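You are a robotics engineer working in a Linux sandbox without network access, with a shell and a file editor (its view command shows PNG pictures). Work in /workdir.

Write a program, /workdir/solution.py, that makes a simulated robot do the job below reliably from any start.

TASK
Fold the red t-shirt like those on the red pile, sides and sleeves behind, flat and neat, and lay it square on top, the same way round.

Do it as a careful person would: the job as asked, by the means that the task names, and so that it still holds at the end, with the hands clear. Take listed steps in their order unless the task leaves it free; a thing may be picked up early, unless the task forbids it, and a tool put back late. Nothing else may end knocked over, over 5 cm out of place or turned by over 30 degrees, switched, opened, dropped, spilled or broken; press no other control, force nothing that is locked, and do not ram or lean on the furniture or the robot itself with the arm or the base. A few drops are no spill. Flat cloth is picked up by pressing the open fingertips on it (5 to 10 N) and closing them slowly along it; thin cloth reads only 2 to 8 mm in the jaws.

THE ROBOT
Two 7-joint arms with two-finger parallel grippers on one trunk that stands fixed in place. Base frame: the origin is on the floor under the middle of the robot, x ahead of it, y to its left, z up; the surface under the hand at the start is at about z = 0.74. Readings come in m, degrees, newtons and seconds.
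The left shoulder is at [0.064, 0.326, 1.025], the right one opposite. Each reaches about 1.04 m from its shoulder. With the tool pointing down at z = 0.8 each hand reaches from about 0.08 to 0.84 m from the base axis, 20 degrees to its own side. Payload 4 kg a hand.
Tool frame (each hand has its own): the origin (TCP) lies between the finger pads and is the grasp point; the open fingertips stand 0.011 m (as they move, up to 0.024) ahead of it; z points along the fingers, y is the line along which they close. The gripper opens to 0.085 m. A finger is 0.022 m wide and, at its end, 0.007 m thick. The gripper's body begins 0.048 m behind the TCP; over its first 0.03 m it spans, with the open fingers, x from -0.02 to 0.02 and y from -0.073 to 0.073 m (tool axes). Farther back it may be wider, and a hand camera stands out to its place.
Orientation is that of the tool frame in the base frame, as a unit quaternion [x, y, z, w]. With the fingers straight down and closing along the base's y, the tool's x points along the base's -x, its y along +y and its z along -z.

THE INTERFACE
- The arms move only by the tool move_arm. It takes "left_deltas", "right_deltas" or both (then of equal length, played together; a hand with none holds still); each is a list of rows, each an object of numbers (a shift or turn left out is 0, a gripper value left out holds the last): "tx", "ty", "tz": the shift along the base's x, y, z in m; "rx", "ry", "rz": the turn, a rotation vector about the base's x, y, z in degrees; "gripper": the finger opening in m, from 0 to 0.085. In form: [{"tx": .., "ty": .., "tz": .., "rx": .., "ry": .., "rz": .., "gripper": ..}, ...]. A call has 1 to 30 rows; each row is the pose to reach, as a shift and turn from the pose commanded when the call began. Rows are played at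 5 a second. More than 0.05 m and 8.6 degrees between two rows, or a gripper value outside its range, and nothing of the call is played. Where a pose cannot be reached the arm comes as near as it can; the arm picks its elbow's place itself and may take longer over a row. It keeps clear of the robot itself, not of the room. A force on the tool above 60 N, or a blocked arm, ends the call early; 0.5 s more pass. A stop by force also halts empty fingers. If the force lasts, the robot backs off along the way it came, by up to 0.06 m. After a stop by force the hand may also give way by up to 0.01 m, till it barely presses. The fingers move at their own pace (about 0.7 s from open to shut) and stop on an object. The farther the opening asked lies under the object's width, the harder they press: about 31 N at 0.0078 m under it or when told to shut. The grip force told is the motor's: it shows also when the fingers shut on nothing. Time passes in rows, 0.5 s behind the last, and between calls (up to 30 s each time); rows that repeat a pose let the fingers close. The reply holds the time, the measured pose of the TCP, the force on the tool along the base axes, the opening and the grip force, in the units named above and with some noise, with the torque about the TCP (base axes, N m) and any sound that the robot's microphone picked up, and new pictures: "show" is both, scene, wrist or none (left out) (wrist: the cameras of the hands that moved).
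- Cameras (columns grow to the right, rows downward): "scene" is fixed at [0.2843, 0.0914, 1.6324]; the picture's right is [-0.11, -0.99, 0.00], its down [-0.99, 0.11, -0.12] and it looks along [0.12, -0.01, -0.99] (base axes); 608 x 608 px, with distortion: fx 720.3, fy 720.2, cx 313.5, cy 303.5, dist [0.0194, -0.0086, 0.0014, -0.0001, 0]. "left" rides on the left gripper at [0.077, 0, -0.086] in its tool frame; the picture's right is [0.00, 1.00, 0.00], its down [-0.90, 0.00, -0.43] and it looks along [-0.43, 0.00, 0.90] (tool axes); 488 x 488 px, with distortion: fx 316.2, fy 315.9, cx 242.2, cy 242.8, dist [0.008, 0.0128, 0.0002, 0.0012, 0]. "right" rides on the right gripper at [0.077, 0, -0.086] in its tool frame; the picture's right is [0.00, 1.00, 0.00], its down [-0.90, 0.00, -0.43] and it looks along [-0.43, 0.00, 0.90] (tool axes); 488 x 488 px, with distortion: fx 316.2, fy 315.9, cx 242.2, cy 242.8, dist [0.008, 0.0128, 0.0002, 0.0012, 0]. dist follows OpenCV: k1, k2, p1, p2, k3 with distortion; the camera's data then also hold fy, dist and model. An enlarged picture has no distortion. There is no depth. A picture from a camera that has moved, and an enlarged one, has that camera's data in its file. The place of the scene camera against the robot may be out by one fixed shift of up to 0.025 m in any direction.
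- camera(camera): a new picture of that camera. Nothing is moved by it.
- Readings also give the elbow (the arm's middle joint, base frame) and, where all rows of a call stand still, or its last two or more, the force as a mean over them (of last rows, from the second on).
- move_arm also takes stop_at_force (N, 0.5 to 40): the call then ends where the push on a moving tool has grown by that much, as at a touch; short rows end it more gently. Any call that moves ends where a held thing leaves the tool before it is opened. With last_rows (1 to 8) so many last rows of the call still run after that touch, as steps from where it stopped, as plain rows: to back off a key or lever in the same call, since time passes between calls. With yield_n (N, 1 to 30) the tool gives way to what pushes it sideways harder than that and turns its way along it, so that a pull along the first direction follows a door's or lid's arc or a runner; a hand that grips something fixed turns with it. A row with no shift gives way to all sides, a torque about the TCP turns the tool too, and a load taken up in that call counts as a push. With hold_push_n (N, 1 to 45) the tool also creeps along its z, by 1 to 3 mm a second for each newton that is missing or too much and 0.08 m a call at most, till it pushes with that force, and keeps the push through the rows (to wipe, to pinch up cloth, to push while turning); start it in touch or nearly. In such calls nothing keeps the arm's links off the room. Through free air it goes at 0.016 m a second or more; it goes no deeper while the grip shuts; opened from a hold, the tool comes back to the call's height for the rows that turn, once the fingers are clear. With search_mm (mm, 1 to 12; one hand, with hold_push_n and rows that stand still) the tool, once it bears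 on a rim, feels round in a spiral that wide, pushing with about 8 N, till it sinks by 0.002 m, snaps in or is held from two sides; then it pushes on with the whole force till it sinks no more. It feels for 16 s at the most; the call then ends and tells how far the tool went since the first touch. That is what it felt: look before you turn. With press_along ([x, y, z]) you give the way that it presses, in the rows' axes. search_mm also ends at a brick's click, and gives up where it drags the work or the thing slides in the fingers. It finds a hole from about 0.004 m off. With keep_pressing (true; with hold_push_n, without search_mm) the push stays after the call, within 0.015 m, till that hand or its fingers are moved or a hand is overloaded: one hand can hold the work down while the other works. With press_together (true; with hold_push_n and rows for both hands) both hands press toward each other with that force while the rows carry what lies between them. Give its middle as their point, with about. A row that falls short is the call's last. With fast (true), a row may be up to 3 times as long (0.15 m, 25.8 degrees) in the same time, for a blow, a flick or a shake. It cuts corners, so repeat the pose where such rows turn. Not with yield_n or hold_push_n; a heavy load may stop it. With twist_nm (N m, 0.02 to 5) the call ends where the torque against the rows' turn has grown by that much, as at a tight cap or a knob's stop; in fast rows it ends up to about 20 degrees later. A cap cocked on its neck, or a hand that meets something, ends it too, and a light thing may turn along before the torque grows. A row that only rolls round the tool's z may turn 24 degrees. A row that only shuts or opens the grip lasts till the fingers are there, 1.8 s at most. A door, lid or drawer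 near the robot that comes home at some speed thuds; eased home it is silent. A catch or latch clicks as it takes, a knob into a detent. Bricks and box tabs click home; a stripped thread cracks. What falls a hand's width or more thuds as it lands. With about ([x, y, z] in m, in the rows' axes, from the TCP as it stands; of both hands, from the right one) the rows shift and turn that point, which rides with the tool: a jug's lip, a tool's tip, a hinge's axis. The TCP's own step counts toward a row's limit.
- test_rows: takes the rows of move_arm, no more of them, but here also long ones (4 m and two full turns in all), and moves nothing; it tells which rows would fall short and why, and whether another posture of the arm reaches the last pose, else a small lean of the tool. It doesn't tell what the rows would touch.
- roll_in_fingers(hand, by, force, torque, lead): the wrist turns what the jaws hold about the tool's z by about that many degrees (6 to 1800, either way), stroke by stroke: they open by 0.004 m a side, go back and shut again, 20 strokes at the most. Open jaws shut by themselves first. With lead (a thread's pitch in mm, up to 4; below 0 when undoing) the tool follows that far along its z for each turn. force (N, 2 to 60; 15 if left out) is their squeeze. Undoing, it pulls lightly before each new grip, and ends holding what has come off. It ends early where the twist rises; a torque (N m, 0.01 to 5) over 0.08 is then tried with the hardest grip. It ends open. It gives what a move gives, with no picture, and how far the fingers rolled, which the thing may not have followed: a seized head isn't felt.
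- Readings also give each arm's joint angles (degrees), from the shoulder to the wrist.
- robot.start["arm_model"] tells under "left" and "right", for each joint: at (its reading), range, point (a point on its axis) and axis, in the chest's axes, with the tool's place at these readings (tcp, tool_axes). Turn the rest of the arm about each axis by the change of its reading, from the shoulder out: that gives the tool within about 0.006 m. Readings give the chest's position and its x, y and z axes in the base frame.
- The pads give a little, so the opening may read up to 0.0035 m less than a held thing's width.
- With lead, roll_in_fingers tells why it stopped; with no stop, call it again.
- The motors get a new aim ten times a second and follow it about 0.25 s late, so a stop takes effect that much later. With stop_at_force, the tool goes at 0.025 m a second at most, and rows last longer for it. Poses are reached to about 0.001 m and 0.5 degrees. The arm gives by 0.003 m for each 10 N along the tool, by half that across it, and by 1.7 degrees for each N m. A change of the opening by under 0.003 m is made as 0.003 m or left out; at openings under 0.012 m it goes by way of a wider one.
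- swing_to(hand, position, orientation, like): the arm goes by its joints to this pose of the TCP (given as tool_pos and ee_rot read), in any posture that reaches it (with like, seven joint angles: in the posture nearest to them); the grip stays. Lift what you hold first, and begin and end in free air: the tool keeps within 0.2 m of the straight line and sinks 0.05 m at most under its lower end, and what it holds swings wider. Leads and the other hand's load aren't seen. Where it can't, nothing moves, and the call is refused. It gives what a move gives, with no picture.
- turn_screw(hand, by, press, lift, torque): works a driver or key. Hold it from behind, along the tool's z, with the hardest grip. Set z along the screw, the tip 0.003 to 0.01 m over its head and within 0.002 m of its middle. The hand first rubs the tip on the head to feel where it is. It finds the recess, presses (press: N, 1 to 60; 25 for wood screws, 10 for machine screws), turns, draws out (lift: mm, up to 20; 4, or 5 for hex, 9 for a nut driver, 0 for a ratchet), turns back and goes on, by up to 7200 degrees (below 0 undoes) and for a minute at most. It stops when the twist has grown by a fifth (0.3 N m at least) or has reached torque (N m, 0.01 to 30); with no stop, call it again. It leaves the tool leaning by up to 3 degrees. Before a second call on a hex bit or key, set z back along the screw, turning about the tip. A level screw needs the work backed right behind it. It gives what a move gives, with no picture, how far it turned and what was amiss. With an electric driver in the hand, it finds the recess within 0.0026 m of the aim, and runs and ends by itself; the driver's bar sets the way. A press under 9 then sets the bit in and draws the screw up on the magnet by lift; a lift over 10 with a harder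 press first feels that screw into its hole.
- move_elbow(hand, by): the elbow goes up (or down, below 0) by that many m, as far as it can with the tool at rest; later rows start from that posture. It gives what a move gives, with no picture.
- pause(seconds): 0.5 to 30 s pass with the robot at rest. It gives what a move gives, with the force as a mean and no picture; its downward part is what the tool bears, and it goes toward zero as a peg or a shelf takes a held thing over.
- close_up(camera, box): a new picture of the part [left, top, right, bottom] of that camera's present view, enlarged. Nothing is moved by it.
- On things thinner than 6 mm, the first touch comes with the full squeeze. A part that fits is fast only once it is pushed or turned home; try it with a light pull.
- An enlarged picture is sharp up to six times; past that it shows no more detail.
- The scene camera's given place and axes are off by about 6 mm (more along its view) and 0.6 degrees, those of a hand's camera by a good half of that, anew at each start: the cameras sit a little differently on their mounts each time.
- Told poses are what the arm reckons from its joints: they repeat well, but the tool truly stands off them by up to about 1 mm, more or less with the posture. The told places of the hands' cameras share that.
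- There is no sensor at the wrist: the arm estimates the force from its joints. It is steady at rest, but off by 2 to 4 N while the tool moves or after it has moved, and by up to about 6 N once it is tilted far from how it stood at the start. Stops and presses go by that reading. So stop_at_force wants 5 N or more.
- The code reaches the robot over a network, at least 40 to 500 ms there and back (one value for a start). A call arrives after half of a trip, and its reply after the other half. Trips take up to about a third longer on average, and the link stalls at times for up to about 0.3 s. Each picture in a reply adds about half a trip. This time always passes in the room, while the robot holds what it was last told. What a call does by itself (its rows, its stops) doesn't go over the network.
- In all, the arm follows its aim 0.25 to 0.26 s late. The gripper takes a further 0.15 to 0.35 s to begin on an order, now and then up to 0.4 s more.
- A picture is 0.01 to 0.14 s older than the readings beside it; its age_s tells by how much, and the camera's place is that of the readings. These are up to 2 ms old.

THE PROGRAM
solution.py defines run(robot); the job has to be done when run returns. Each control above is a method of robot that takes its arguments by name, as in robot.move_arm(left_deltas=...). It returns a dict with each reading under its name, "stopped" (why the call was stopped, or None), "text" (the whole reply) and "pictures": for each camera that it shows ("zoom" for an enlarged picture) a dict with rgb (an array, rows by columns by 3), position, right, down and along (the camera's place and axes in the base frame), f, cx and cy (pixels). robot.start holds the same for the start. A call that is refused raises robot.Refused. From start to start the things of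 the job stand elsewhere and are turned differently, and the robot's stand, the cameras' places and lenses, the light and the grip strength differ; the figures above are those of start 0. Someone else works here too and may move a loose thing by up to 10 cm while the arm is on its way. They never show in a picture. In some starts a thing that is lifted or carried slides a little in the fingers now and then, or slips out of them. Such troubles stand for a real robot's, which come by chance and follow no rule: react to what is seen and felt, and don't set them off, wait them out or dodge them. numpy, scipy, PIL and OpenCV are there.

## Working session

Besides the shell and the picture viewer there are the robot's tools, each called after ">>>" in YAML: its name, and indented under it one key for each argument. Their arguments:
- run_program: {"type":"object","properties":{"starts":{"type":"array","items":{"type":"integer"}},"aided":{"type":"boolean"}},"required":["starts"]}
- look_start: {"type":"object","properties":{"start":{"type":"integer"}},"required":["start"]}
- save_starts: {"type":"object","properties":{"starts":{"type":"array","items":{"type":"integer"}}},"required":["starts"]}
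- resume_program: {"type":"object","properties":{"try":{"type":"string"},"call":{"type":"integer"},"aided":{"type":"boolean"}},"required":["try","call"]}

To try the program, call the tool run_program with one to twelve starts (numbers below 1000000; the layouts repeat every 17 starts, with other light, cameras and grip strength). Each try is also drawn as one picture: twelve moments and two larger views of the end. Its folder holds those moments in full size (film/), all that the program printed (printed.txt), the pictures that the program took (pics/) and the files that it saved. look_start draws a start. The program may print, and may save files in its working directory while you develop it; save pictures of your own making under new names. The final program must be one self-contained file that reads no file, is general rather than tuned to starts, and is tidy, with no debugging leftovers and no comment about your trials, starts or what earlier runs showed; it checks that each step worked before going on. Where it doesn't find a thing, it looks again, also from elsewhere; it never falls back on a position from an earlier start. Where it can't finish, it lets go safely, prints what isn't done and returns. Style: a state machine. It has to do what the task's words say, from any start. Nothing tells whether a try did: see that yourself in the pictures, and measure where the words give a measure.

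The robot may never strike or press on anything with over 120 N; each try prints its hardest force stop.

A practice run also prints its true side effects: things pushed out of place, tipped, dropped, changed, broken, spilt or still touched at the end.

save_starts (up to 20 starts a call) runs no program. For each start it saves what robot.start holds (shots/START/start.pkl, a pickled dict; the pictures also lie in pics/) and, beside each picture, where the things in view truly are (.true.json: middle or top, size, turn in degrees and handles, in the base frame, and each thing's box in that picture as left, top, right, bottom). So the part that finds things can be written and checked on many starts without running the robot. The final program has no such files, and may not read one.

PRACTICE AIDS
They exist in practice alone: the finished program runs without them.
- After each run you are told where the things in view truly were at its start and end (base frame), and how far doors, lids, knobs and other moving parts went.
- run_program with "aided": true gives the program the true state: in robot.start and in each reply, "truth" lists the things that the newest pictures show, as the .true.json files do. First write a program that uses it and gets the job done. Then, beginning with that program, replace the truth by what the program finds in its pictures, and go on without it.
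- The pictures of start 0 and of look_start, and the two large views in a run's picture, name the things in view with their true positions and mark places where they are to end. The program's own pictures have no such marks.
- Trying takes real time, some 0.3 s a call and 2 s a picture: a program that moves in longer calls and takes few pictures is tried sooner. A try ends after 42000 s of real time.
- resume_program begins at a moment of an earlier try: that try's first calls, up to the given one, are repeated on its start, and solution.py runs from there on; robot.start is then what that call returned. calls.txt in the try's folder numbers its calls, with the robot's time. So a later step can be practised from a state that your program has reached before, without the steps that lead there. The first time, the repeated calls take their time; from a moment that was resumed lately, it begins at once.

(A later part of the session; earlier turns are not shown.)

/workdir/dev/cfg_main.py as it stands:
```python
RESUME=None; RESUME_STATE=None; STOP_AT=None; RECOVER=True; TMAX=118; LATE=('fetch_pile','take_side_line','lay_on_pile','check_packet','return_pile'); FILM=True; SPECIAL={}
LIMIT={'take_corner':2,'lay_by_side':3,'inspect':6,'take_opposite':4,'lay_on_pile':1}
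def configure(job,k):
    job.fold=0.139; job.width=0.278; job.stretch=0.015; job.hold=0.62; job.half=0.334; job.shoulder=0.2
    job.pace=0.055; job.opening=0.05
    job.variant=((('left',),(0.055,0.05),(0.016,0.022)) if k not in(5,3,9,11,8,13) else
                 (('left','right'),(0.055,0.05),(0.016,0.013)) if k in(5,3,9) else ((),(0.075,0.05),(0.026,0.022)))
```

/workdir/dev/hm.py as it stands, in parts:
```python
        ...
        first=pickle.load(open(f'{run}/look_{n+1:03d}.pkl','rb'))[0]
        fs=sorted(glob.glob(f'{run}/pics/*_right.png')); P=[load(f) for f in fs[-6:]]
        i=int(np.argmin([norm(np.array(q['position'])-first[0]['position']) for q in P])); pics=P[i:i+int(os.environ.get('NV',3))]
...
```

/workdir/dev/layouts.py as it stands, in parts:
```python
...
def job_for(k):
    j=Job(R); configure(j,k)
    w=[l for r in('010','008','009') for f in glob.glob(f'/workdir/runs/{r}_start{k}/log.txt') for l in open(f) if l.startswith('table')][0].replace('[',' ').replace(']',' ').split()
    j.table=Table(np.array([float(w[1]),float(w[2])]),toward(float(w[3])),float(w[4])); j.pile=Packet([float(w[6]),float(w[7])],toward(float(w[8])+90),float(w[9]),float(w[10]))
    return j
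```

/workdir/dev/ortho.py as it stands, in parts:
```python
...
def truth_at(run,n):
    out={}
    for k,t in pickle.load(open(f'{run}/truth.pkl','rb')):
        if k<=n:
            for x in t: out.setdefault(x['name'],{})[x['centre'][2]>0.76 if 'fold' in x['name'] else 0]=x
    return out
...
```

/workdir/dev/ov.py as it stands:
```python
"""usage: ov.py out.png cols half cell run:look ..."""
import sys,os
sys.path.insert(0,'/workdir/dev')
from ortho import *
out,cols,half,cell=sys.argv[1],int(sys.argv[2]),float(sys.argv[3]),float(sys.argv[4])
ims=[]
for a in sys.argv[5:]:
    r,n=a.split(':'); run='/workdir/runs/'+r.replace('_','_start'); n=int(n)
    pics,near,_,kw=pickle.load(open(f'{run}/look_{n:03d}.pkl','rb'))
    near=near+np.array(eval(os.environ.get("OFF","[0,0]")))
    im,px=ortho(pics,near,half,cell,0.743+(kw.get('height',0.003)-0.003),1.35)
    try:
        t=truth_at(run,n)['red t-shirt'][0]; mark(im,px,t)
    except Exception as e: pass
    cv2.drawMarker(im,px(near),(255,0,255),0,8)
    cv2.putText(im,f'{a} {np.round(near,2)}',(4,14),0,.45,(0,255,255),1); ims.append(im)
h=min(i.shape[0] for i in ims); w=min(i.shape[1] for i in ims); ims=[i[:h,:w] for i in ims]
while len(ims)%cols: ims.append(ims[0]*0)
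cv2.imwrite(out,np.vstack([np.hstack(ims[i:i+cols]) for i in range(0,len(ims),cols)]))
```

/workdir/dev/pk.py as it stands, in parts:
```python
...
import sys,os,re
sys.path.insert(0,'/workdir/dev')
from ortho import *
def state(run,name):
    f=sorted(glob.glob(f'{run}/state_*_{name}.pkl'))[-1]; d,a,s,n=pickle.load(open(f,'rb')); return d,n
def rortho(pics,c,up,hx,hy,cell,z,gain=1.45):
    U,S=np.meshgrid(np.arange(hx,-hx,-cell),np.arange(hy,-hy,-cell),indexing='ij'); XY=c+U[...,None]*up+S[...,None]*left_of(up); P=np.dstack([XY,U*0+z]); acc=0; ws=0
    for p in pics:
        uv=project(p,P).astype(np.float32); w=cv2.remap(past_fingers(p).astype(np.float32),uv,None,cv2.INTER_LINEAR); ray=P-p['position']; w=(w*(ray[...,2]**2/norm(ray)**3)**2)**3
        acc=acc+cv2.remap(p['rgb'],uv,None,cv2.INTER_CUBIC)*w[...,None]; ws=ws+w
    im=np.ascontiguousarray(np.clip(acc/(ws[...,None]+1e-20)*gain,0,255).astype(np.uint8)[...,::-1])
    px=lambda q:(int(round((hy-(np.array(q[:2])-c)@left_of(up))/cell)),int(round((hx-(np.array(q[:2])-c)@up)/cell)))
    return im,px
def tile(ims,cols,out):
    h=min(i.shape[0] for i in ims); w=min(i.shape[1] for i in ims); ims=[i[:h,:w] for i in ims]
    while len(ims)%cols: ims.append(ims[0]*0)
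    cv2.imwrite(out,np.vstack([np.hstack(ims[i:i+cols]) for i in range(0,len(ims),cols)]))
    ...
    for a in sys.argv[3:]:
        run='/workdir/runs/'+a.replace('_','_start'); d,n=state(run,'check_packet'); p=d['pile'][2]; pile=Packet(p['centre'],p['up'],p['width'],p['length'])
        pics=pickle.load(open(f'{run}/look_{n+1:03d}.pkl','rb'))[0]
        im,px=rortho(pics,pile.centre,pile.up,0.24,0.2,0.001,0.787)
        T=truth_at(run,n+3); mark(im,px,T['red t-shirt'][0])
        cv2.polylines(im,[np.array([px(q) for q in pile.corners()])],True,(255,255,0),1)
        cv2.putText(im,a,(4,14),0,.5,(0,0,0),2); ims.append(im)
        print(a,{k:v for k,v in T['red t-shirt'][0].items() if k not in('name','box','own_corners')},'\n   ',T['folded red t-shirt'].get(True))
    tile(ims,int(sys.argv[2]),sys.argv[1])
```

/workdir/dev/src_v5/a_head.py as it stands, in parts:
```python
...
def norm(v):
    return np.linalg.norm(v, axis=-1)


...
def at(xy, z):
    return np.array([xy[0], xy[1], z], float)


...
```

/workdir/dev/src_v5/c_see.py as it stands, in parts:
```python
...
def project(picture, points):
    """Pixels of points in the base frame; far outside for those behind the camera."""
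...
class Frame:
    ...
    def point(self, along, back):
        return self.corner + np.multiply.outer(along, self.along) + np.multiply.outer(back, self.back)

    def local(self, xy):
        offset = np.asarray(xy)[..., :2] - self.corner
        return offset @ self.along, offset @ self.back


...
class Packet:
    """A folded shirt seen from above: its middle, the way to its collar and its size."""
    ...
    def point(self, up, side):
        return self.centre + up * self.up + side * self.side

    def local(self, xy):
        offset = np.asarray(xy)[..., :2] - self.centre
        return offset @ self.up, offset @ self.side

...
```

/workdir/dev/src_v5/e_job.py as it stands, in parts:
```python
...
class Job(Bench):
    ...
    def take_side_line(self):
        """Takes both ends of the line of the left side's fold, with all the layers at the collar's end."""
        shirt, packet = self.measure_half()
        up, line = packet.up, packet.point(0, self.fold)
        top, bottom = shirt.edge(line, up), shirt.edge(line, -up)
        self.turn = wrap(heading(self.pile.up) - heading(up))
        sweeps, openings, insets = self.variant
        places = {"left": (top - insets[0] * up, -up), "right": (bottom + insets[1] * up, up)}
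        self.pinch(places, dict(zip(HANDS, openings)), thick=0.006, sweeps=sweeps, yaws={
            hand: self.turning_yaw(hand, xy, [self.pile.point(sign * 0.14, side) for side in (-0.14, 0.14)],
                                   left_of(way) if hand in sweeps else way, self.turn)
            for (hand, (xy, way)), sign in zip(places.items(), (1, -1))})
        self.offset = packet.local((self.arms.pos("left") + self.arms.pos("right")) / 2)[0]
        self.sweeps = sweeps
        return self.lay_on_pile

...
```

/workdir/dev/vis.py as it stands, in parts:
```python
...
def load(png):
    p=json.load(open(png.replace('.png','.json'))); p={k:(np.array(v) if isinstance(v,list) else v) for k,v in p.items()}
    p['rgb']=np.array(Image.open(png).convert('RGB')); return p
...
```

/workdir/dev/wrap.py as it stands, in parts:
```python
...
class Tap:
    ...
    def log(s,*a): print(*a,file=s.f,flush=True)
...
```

View /workdir/pics/f14.png

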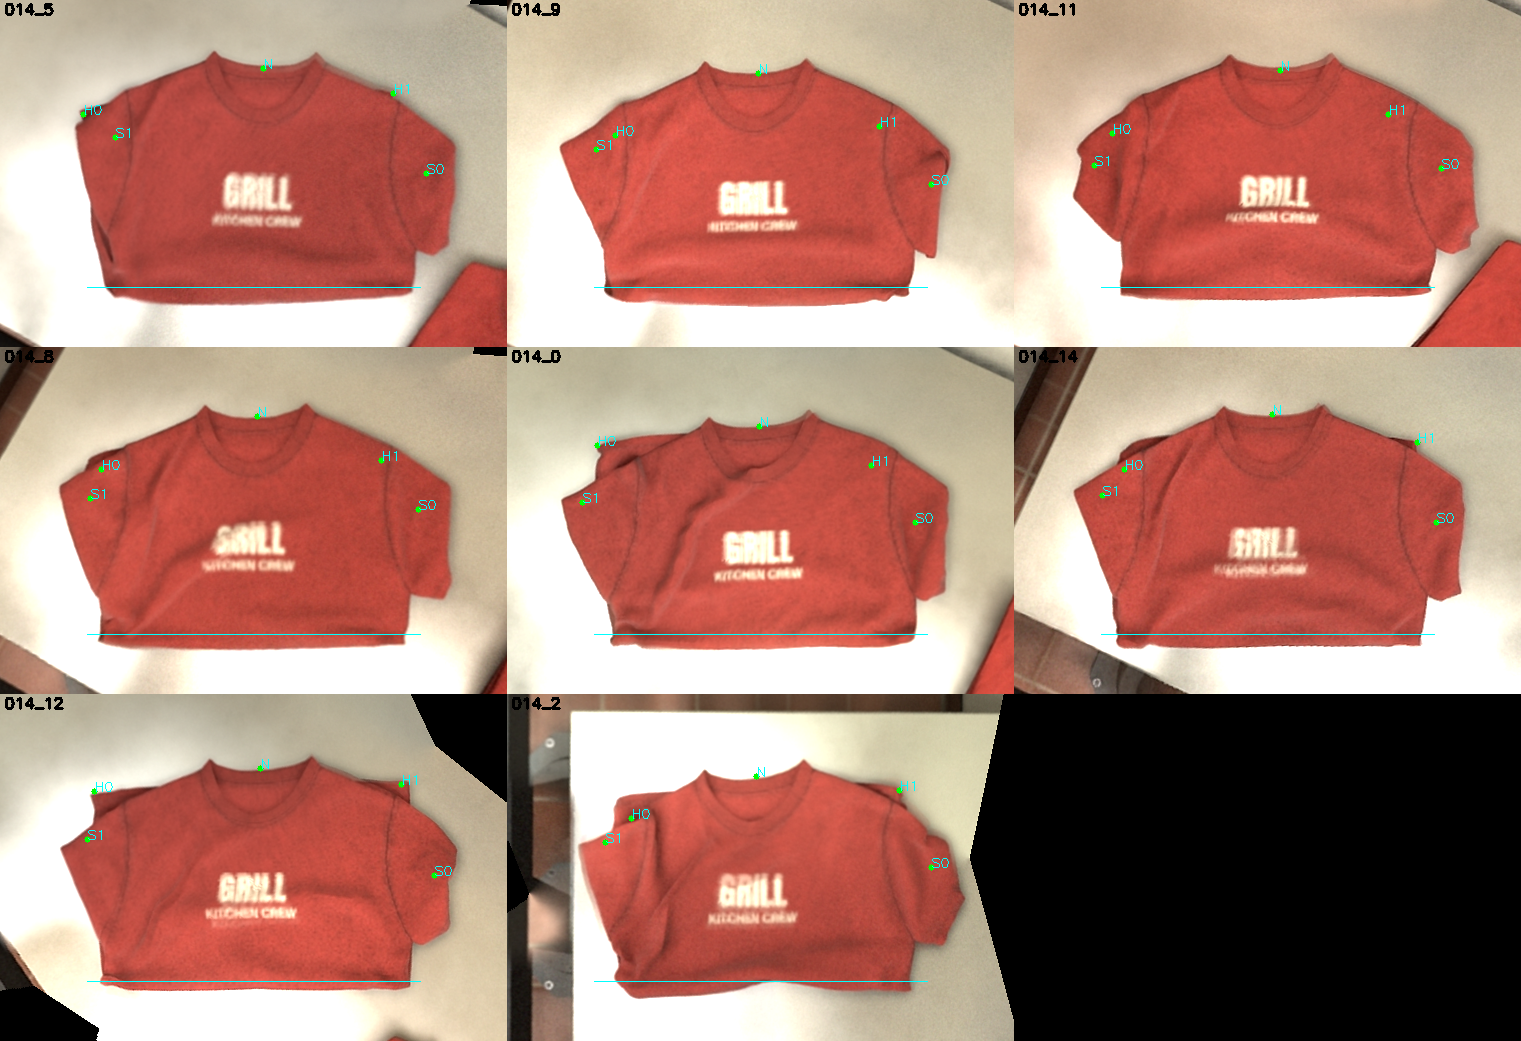

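```bash
cd /workdir; cat > dev/zl.py <<'EOF'
import sys; sys.path.insert(0,'/workdir/dev')
from pk import *
ims=[]
for a in sys.argv[3:]:
    run='/workdir/runs/'+a.replace('_','_start'); d,n=state(run,'lay_on_pile'); p=d['pile'][2]; pile=Packet(p['centre'],p['up'],p['width'],p['length'])
    P=[load(f) for f in sorted(glob.glob(f'{run}/pics/*_right.png'))]
    L=[l for l in open(run+'/log.txt') if re.match(r'\d+ ',l) and n<int(l.split()[0])<=n+3]
    for l in L[1:2]+L[2:3]:
        r=np.array(eval(re.search(r' r(\[[^\]]*\])',l).group(1))); lp=np.array(eval(re.search(r' l(\[[^\]]*\])',l).group(1)))
        q=min(P,key=lambda q:abs(norm(q['position']-r)-0.1154)+abs(q['position'][2]-r[2]-0.09)*.3+0*1)
        q=min([q for q in P if abs(norm(q['position']-r)-0.1154)<0.006],key=lambda q:norm(q['position']-(r+0)-0.0)*0+norm((r-q['position'])@np.array([q['right'],q['down'],q['along']]).T-[0,0.0325,0.1107]))
        im=np.ascontiguousarray(np.clip(cv2.resize(q['rgb'],None,fx=1.6,fy=1.6,interpolation=cv2.INTER_CUBIC)*1.35,0,255).astype(np.uint8)[...,::-1])
        f=lambda xy,z=0.78:tuple(int(v) for v in project(q,at(xy,z))*1.6)
        for s in(-0.139,-0.05,0.05,0.139): cv2.line(im,f(pile.point(-0.177,s)),f(pile.point(0.177,s)),(255,255,0),1)
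        for u in(-0.177,0,0.177): cv2.line(im,f(pile.point(u,-0.139)),f(pile.point(u,0.139)),(255,255,0),1)
        cv2.circle(im,f(r[:2]),4,(0,255,0),-1)
        cv2.putText(im,a,(4,14),0,.5,(0,0,0),2)
        if l is L[1]: ims.append(im)
        t=truth_at(run,int(l.split()[0]))['red t-shirt'][0]
        print(a,'L',np.round(pile.local(lp),3),'R',np.round(pile.local(r),3),[(*np.round(pile.local(np.array(c)),3).tolist(),round(c[2]-0.779,3)) for c in t['own_corners']+[t['neck']]])
        print('     corners',[(*np.round(pile.local(np.array(c)),3).tolist(),round(c[2]-0.779,3)) for c in t['corners']])
tile(ims,int(sys.argv[2]),sys.argv[1])
EOF
python3 dev/zl.py pics/z14.png 2 014_11 014_8 014_0 014_14
```

```text
014_11 L [ 0.123 -0.145] R [-0.167 -0.145] [(0.111, -0.155, 0.187), (0.096, -0.021, 0.009), (0.068, 0.033, 0.001), (0.047, -0.123, 0.097), (0.182, -0.152, 0.188)]
     corners [(0.068, 0.035, 0.01), (-0.139, -0.055, 0.068), (-0.189, -0.149, 0.254), (0.208, -0.169, 0.114)]
014_11 L [0.12  0.136] R [-0.164  0.135] [(0.103, 0.046, 0.003), (0.097, -0.019, 0.007), (0.067, 0.033, 0.001), (0.042, -0.032, 0.021), (0.173, 0.041, 0.002)]
     corners [(0.182, 0.118, 0.004), (-0.185, 0.138, 0.011), (-0.153, -0.093, 0.032), (0.169, -0.126, 0.006)]
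014_8 L [ 0.115 -0.147] R [-0.164 -0.145] [(0.123, -0.159, 0.181), (0.151, -0.082, 0.017), (0.082, 0.026, 0.002), (0.038, -0.139, 0.105), (0.183, -0.158, 0.192)]
     corners [(0.213, -0.175, 0.12), (0.063, 0.043, 0.002), (-0.186, -0.142, 0.273), (-0.154, -0.159, 0.233)]
014_8 L [0.118 0.138] R [-0.162  0.134] [(0.115, 0.049, 0.002), (0.152, -0.078, 0.002), (0.082, 0.026, 0.001), (0.036, -0.018, 0.011), (0.18, 0.039, 0.002)]
     corners [(0.168, -0.128, 0.011), (0.188, 0.111, 0.019), (-0.183, 0.139, 0.009), (-0.154, -0.084, 0.037)]
014_0 L [ 0.103 -0.146] R [-0.156 -0.146] [(0.12, -0.168, 0.219), (0.097, -0.045, 0.02), (0.116, -0.006, 0.007), (0.026, -0.129, 0.096), (0.149, -0.184, 0.232)]
     corners [(0.193, -0.196, 0.166), (0.102, 0.013, 0.002), (-0.169, -0.107, 0.221), (-0.174, -0.16, 0.184)]
014_0 L [0.102 0.136] R [-0.152  0.135] [(0.107, 0.091, 0.014), (0.097, -0.029, 0.006), (0.117, -0.005, 0.003), (0.029, -0.015, 0.022), (0.157, 0.04, 0.008)]
     corners [(0.158, -0.155, 0.004), (0.12, 0.155, 0.036), (-0.17, 0.147, 0.014), (-0.132, -0.128, 0.022)]
014_14 L [ 0.096 -0.146] R [-0.166 -0.145] [(0.105, -0.143, 0.178), (0.084, -0.021, 0.035), (0.106, -0.019, 0.006), (0.025, -0.128, 0.092), (0.153, -0.161, 0.226)]
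     corners [(0.198, -0.163, 0.162), (0.088, 0.0, 0.013), (-0.173, -0.103, 0.224), (-0.18, -0.162, 0.197)]
014_14 L [0.095 0.136] R [-0.16   0.136] [(0.101, 0.067, 0.005), (0.089, -0.012, 0.011), (0.108, -0.018, 0.001), (0.041, 0.014, 0.011), (0.159, 0.034, 0.003)]
     corners [(0.154, -0.168, 0.006), (0.096, 0.165, 0.04), (-0.177, 0.142, 0.01), (-0.127, -0.153, 0.018)]
```

View /workdir/pics/z14.png

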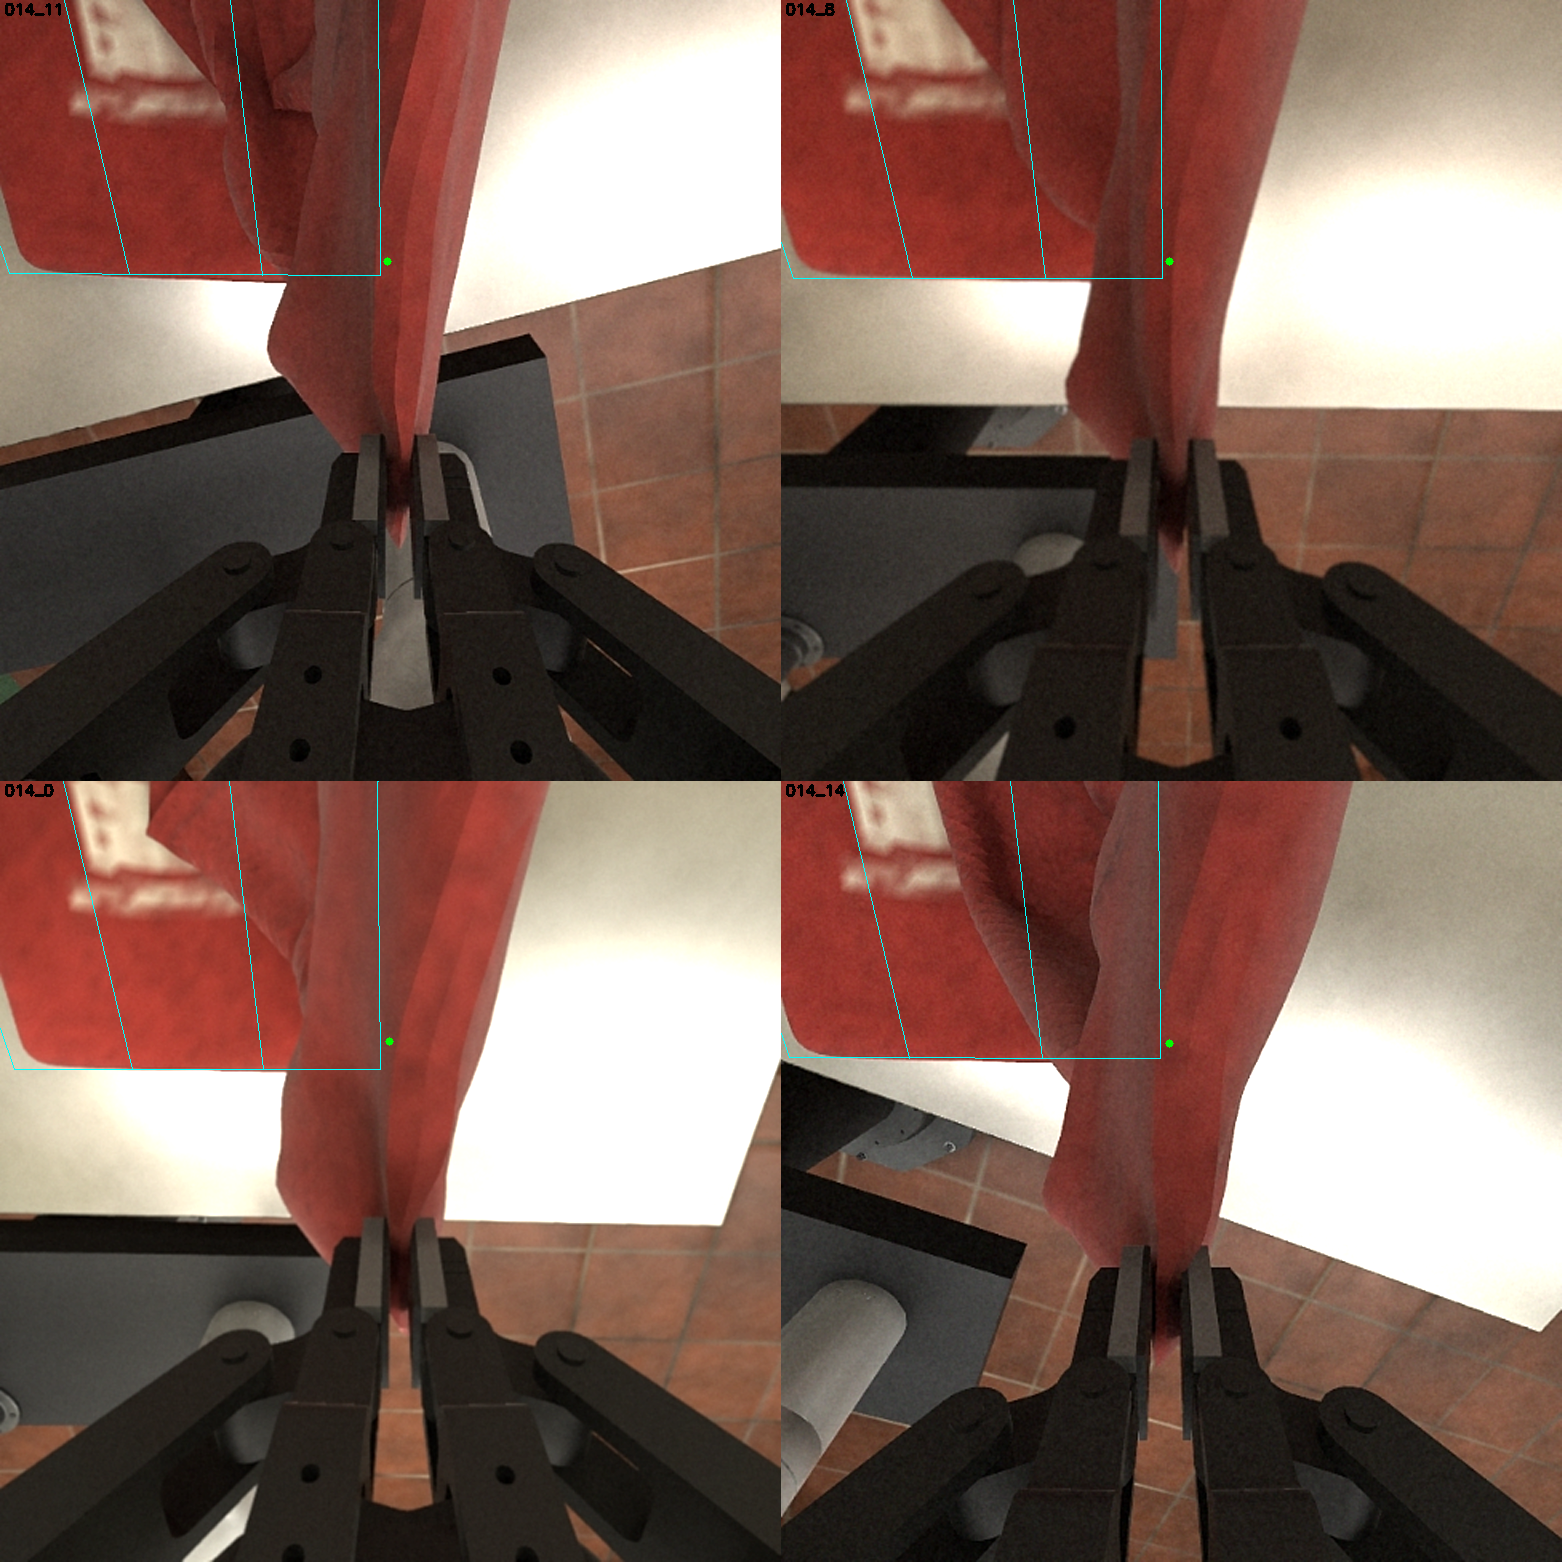

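```bash
cd /workdir; python3 dev/ov.py pics/o.png 3 0.55 0.0022 014_12:41 014_12:46 014_2:48; python3 dev/pk.py pics/o2.png 1 014_2 >/dev/null
```

```text
(no output)
```

View /workdir/pics/o.png

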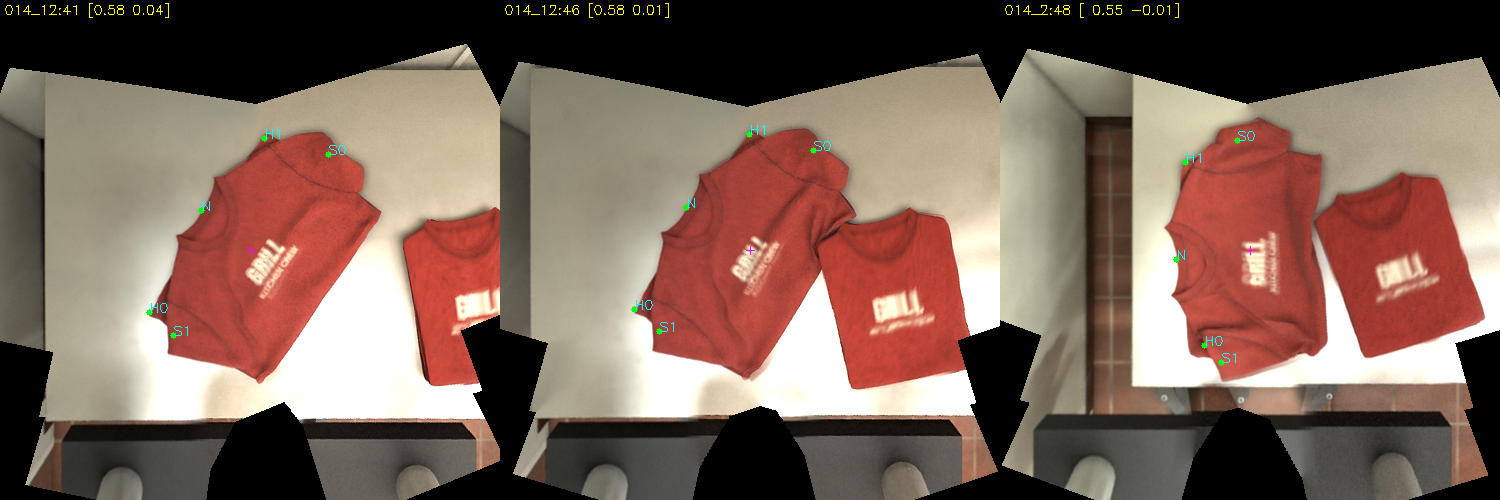

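View /workdir/runs/014_start2/film.png

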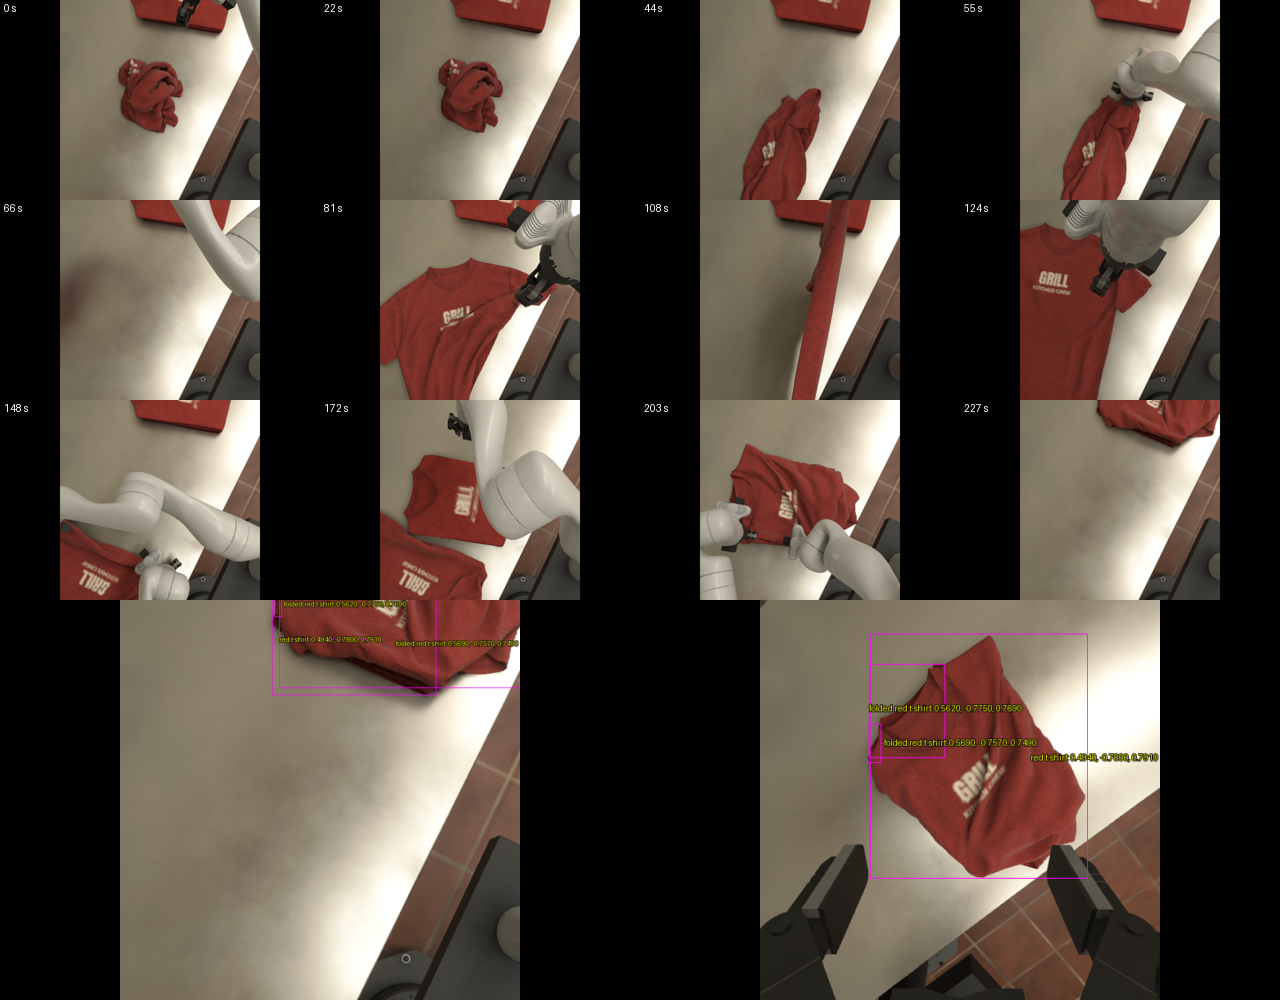

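```bash
cd /workdir; wc -l src/*.py dev/wrap.py dev/cfg_main.py; cat src/a_head.py src/b_arms.py
```

```text
   59 src/a_head.py
  215 src/b_arms.py
  396 src/c_see.py
  263 src/d_cell.py
  349 src/e_job.py
  104 dev/wrap.py
    7 dev/cfg_main.py
 1393 total
"""Unfolds a crumpled t-shirt, folds it like those on the pile and lays it on top."""
import cv2
import numpy as np
from scipy import ndimage, optimize
from scipy.spatial.transform import Rotation

HANDS = ("left", "right")
OPEN = 0.085
FINGERS_DOWN = Rotation.from_quat([0, 1, 0, 0])


class Setback(Exception):
    """A step did not work; the state machine looks again and goes on from what it sees."""


class Missed(Setback):
    """A pinch got no cloth; nothing was lifted, so the step can be tried again."""


class Stuck(Setback):
    """An arm did not get where it was sent."""


class GiveUp(Exception):
    """The job cannot be finished."""


def norm(v):
    return np.linalg.norm(v, axis=-1)


def unit(v):
    v = np.asarray(v, float)
    return v / max(norm(v), 1e-9)


def heading(v):
    return float(np.degrees(np.arctan2(v[1], v[0])))


def toward(degrees):
    return np.array([np.cos(np.radians(degrees)), np.sin(np.radians(degrees))])


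def left_of(v):
    return np.array([-v[1], v[0]])


def wrap(degrees, period=360.0):
    return (degrees + period / 2) % period - period / 2


def at(xy, z):
    return np.array([xy[0], xy[1], z], float)


def other(hand):
    return HANDS[hand == "left"]


# ---------------------------------------------------------------- moving

def finger_reach(opening):
    """How far the fingertips stand ahead of the TCP: they swing forward as they close."""
    return np.sqrt(0.0578 ** 2 - (opening / 2 - 0.0054) ** 2) - 0.0333


def cant(opening):
    """The tilt in degrees at which one fingertip stands on the table and the other on folded cloth."""
    return min(np.degrees(0.0045 / (opening + 0.007)), 10.0)


class Pose:
    """A place for the TCP. `yaw` turns the hand about its fingers (at 180 they close along y,
    with the camera on the far side); `lean` tilts the fingers away from the shoulder and
    `tilt` toward a direction on the table, in degrees."""

    def __init__(self, pos, yaw=None, grip=None, lean=0.0, tilt=(0.0, 0.0)):
        self.pos = np.array(pos, float)
        self.yaw, self.grip, self.lean = yaw, grip, lean
        self.tilt = np.array(tilt, float)

    def but(self, **changes):
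        return Pose(**{**vars(self), **changes})

    def raised(self, by):
        return self.but(pos=self.pos + [0, 0, by])

    def blend(self, goal, t):
        def mix(a, b):
            return a + (b - a) * t
        return Pose(mix(self.pos, goal.pos), mix(self.yaw, goal.yaw), goal.grip,
                    mix(self.lean, goal.lean), mix(self.tilt, goal.tilt))


class Arm:
    """What one arm can reach, and how its hand has to lean to get there."""

    def __init__(self, model, chest):
        points = np.array(model["point"])
        self.shoulder = np.array([*points[0][:2], points[1][2]]) + chest
        self.upper = norm(points[3] - points[1])
        self.fore = norm(points[5] - points[3])
        self.hand = norm(np.array(model["tcp"]) - points[5])

    def radius(self, xy):
        return norm(np.asarray(xy)[..., :2] - self.shoulder[:2])

    def azimuth(self, xy):
        return heading(np.asarray(xy)[:2] - self.shoulder[:2])

    def spare(self, pos):
        """How much farther the stretched arm could reach."""
        return self.upper + self.fore + self.hand - 0.025 - norm(np.asarray(pos) - self.shoulder)

    def strain(self, pos, tilts):
        """How far elbow and wrist would be beyond their easy ranges with each of these tilts."""
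        angle = np.radians(norm(tilts))
        fingers = np.column_stack([np.radians(tilts) * np.sinc(angle / np.pi)[:, None], -np.cos(angle)])
        wrist = pos - self.shoulder - self.hand * fingers
        out, span = norm(wrist[:, :2]) + 1e-9, norm(wrist)
        cosine = (span ** 2 + self.fore ** 2 - self.upper ** 2) / (2 * span * self.fore)
        slope = np.arctan2(wrist[:, 2], out) - np.arccos(np.clip(cosine, -1, 1))
        forearm = np.column_stack([wrist[:, :2] * (np.cos(slope) / out)[:, None], np.sin(slope)])
        bend = np.degrees(np.arccos(np.clip((forearm * fingers).sum(1), -1, 1)))
        return np.maximum.reduce([span - (self.upper + self.fore - 0.018), 0.275 - span, (bend - 106) / 300, 0 * span])

    def easy_tilt(self, pose):
        """The pose's tilt, leant in or out as far as the arm needs."""
        extra = np.arange(-60, 135, 0.25)
        tilts = pose.tilt + (pose.lean + extra)[:, None] * toward(self.azimuth(pose.pos))
        return tilts[np.argmin(self.strain(pose.pos, tilts) + 1e-6 * np.abs(extra))]

    def orientation(self, pose):
        tilt = np.radians(self.easy_tilt(pose))
        return (Rotation.from_rotvec([tilt[1], -tilt[0], 0])
                * Rotation.from_euler("z", pose.yaw, degrees=True) * FINGERS_DOWN)

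    def overlook(self, xy, z, level):
        """A pose at height z from which the hand's camera sees this place past the fingers."""
        out = toward(self.azimuth(xy))
        for radius in np.arange(max(self.radius(xy), 0.27), 0.24, -0.02):
            pos = at(self.shoulder[:2] + radius * out, z)
            lean = self.easy_tilt(Pose(pos)) @ out
            slant = np.degrees(np.arctan2(self.radius(xy) - radius - 0.04, z + 0.1 - level))
            if self.spare(pos) > 0.03 and lean <= slant + 16:
                break
        return Pose(pos, self.yaw_for(xy), OPEN, lean=max(lean, slant + 14))

    def yaw_for(self, xy, wish=None):
        """The yaw nearest to `wish` that the wrist allows there; by default the middle of its range."""
        middle = self.azimuth(xy) + 180
        return middle if wish is None else float(np.clip(wish, middle - 160, middle + 160))


class Arms:
    """Both arms, moved together through lists of poses."""

    def __init__(self, robot):
        self.robot = robot
        self.reading = dict(robot.start)
        chest = np.array(robot.start["chest position"])
        self.arm = {h: Arm(robot.start["arm_model"][h], chest) for h in HANDS}
        self.pose = {}
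        self.sent = {}

    def __getitem__(self, hand):
        return self.arm[hand]

    def pos(self, hand):
        return np.array(self.reading[hand + "_tool_pos"], float)

    def rot(self, hand):
        return Rotation.from_quat(self.reading[hand + "_ee_rot"])

    def width(self, hand):
        return self.reading[hand + "_width"]

    def force(self, hand):
        return np.array(self.reading[hand + "_contact_force"], float)

    def swing(self, hand, pose):
        """Goes to the pose with the elbow up and the wrist's joints near their middles."""
        turn = self.arm[hand].orientation(pose)
        like = [-self.arm[hand].azimuth(pose.pos), 0, 0, 65, 0, 95, 0]
        self.reading.update(self.robot.swing_to(hand=hand, position=pose.pos.tolist(),
                                                orientation=turn.as_quat().tolist(), like=like))
        self.pose[hand] = pose.but(grip=self.width(hand))
        self.sent[hand] = (pose.pos, turn)

    def _leg(self, starts, goals, step, turn):
        """Rows from one pose to the next, for all hands in step."""
        fine = np.linspace(0, 1, 25)
        need = np.zeros(len(fine) - 1)
        for hand, goal in goals.items():
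            poses = [starts[hand].blend(goal, t) for t in fine]
            turns = Rotation.concatenate([self.arm[hand].orientation(p) for p in poses])
            angles = np.degrees((turns[1:] * turns[:-1].inv()).magnitude())
            shift = norm(goal.pos - starts[hand].pos) / len(need)
            need = np.maximum(need, np.maximum(angles / turn, shift / step))
        total = np.concatenate([[0], np.cumsum(need + 1e-9)])
        count = max(1, int(np.ceil(total[-1] - 1e-3)))
        times = np.interp(np.linspace(0, total[-1], count + 1)[1:], total, fine)
        return [{h: starts[h].blend(goals[h], t) for h in goals} for t in times]

    def rows(self, ways, step, turn):
        now = {h: self.pose[h] for h in ways}
        rows = []
        for k in range(max(map(len, ways.values()))):
            goals = {}
            for hand, way in ways.items():
                goal = way[min(k, len(way) - 1)]
                goals[hand] = goal.but(yaw=now[hand].yaw if goal.yaw is None else goal.yaw,
                                       grip=now[hand].grip if goal.grip is None else goal.grip)
            rows += self._leg(now, goals, step[min(k, len(step) - 1)], turn)
            now = goals
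        return rows

    def move(self, ways, step=0.048, turn=14, rest=0, **options):
        """Moves the hands through their poses, `step` m a row (one value, or one for each leg).
        Returns the reason if the call was stopped on the way, else None."""
        ways = {h: w if isinstance(w, list) else [w] for h, w in ways.items()}
        rows = self.rows(ways, np.atleast_1d(step), 6.5 if "stop_at_force" in options else turn)
        rows += [rows[-1]] * rest
        show = options.pop("show", "none")
        for first in range(0, len(rows), 30):
            part = rows[first:first + 30]
            stop = self._play(part, show=show if first + 30 >= len(rows) else "none", **options)
            if stop:
                return stop
        return None

    def _play(self, rows, **options):
        deltas, fast = {}, False
        for hand in rows[0]:
            base_pos, base_turn = last_pos, last_turn = self.sent[hand]
            deltas[hand + "_deltas"] = []
            for pose in (row[hand] for row in rows):
                turn = self.arm[hand].orientation(pose)
                fast |= bool(norm(pose.pos - last_pos) > 0.0495
                             or np.degrees((turn * last_turn.inv()).magnitude()) > 8.4)
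                last_pos, last_turn = pose.pos, turn
                values = [*(pose.pos - base_pos), *(turn * base_turn.inv()).as_rotvec(degrees=True),
                          np.clip(pose.grip, 0, OPEN)]
                deltas[hand + "_deltas"].append(
                    dict(zip(("tx", "ty", "tz", "rx", "ry", "rz", "gripper"), map(float, values))))
        if fast:
            options["fast"] = True
        reply = self.robot.move_arm(**deltas, **options)
        self.reading.update(reply)
        stop = reply["stopped"]
        if not stop and any(norm(self.pos(hand) - pose.pos) > 0.035 for hand, pose in rows[-1].items()):
            stop = "a hand fell short"
        for hand, pose in rows[-1].items():
            if stop:
                turn = self.rot(hand).inv()
                pose = min([row[hand] for row in reversed(rows)] + [self.pose[hand]],
                           key=lambda p: norm(p.pos - self.pos(hand))
                           + 0.1 * (self.arm[hand].orientation(p) * turn).magnitude())
                pose = pose.but(pos=self.pos(hand))
            self.pose[hand] = pose
            loaded = norm(self.force(hand)) > 6 and not stop
            self.sent[hand] = ((pose.pos, self.arm[hand].orientation(pose)) if loaded
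                               else (self.pos(hand), self.rot(hand)))
        return stop

    def pictures(self, hands):
        """The hand cameras' pictures of the last call, each with its gripper's opening."""
        shown = self.reading["pictures"]
        return [dict(shown[hand], opening=self.width(hand)) for hand in hands]

    def holds(self, hand):
        return 0.0008 < self.width(hand) < 0.03 and self.pose[hand].grip == 0
```

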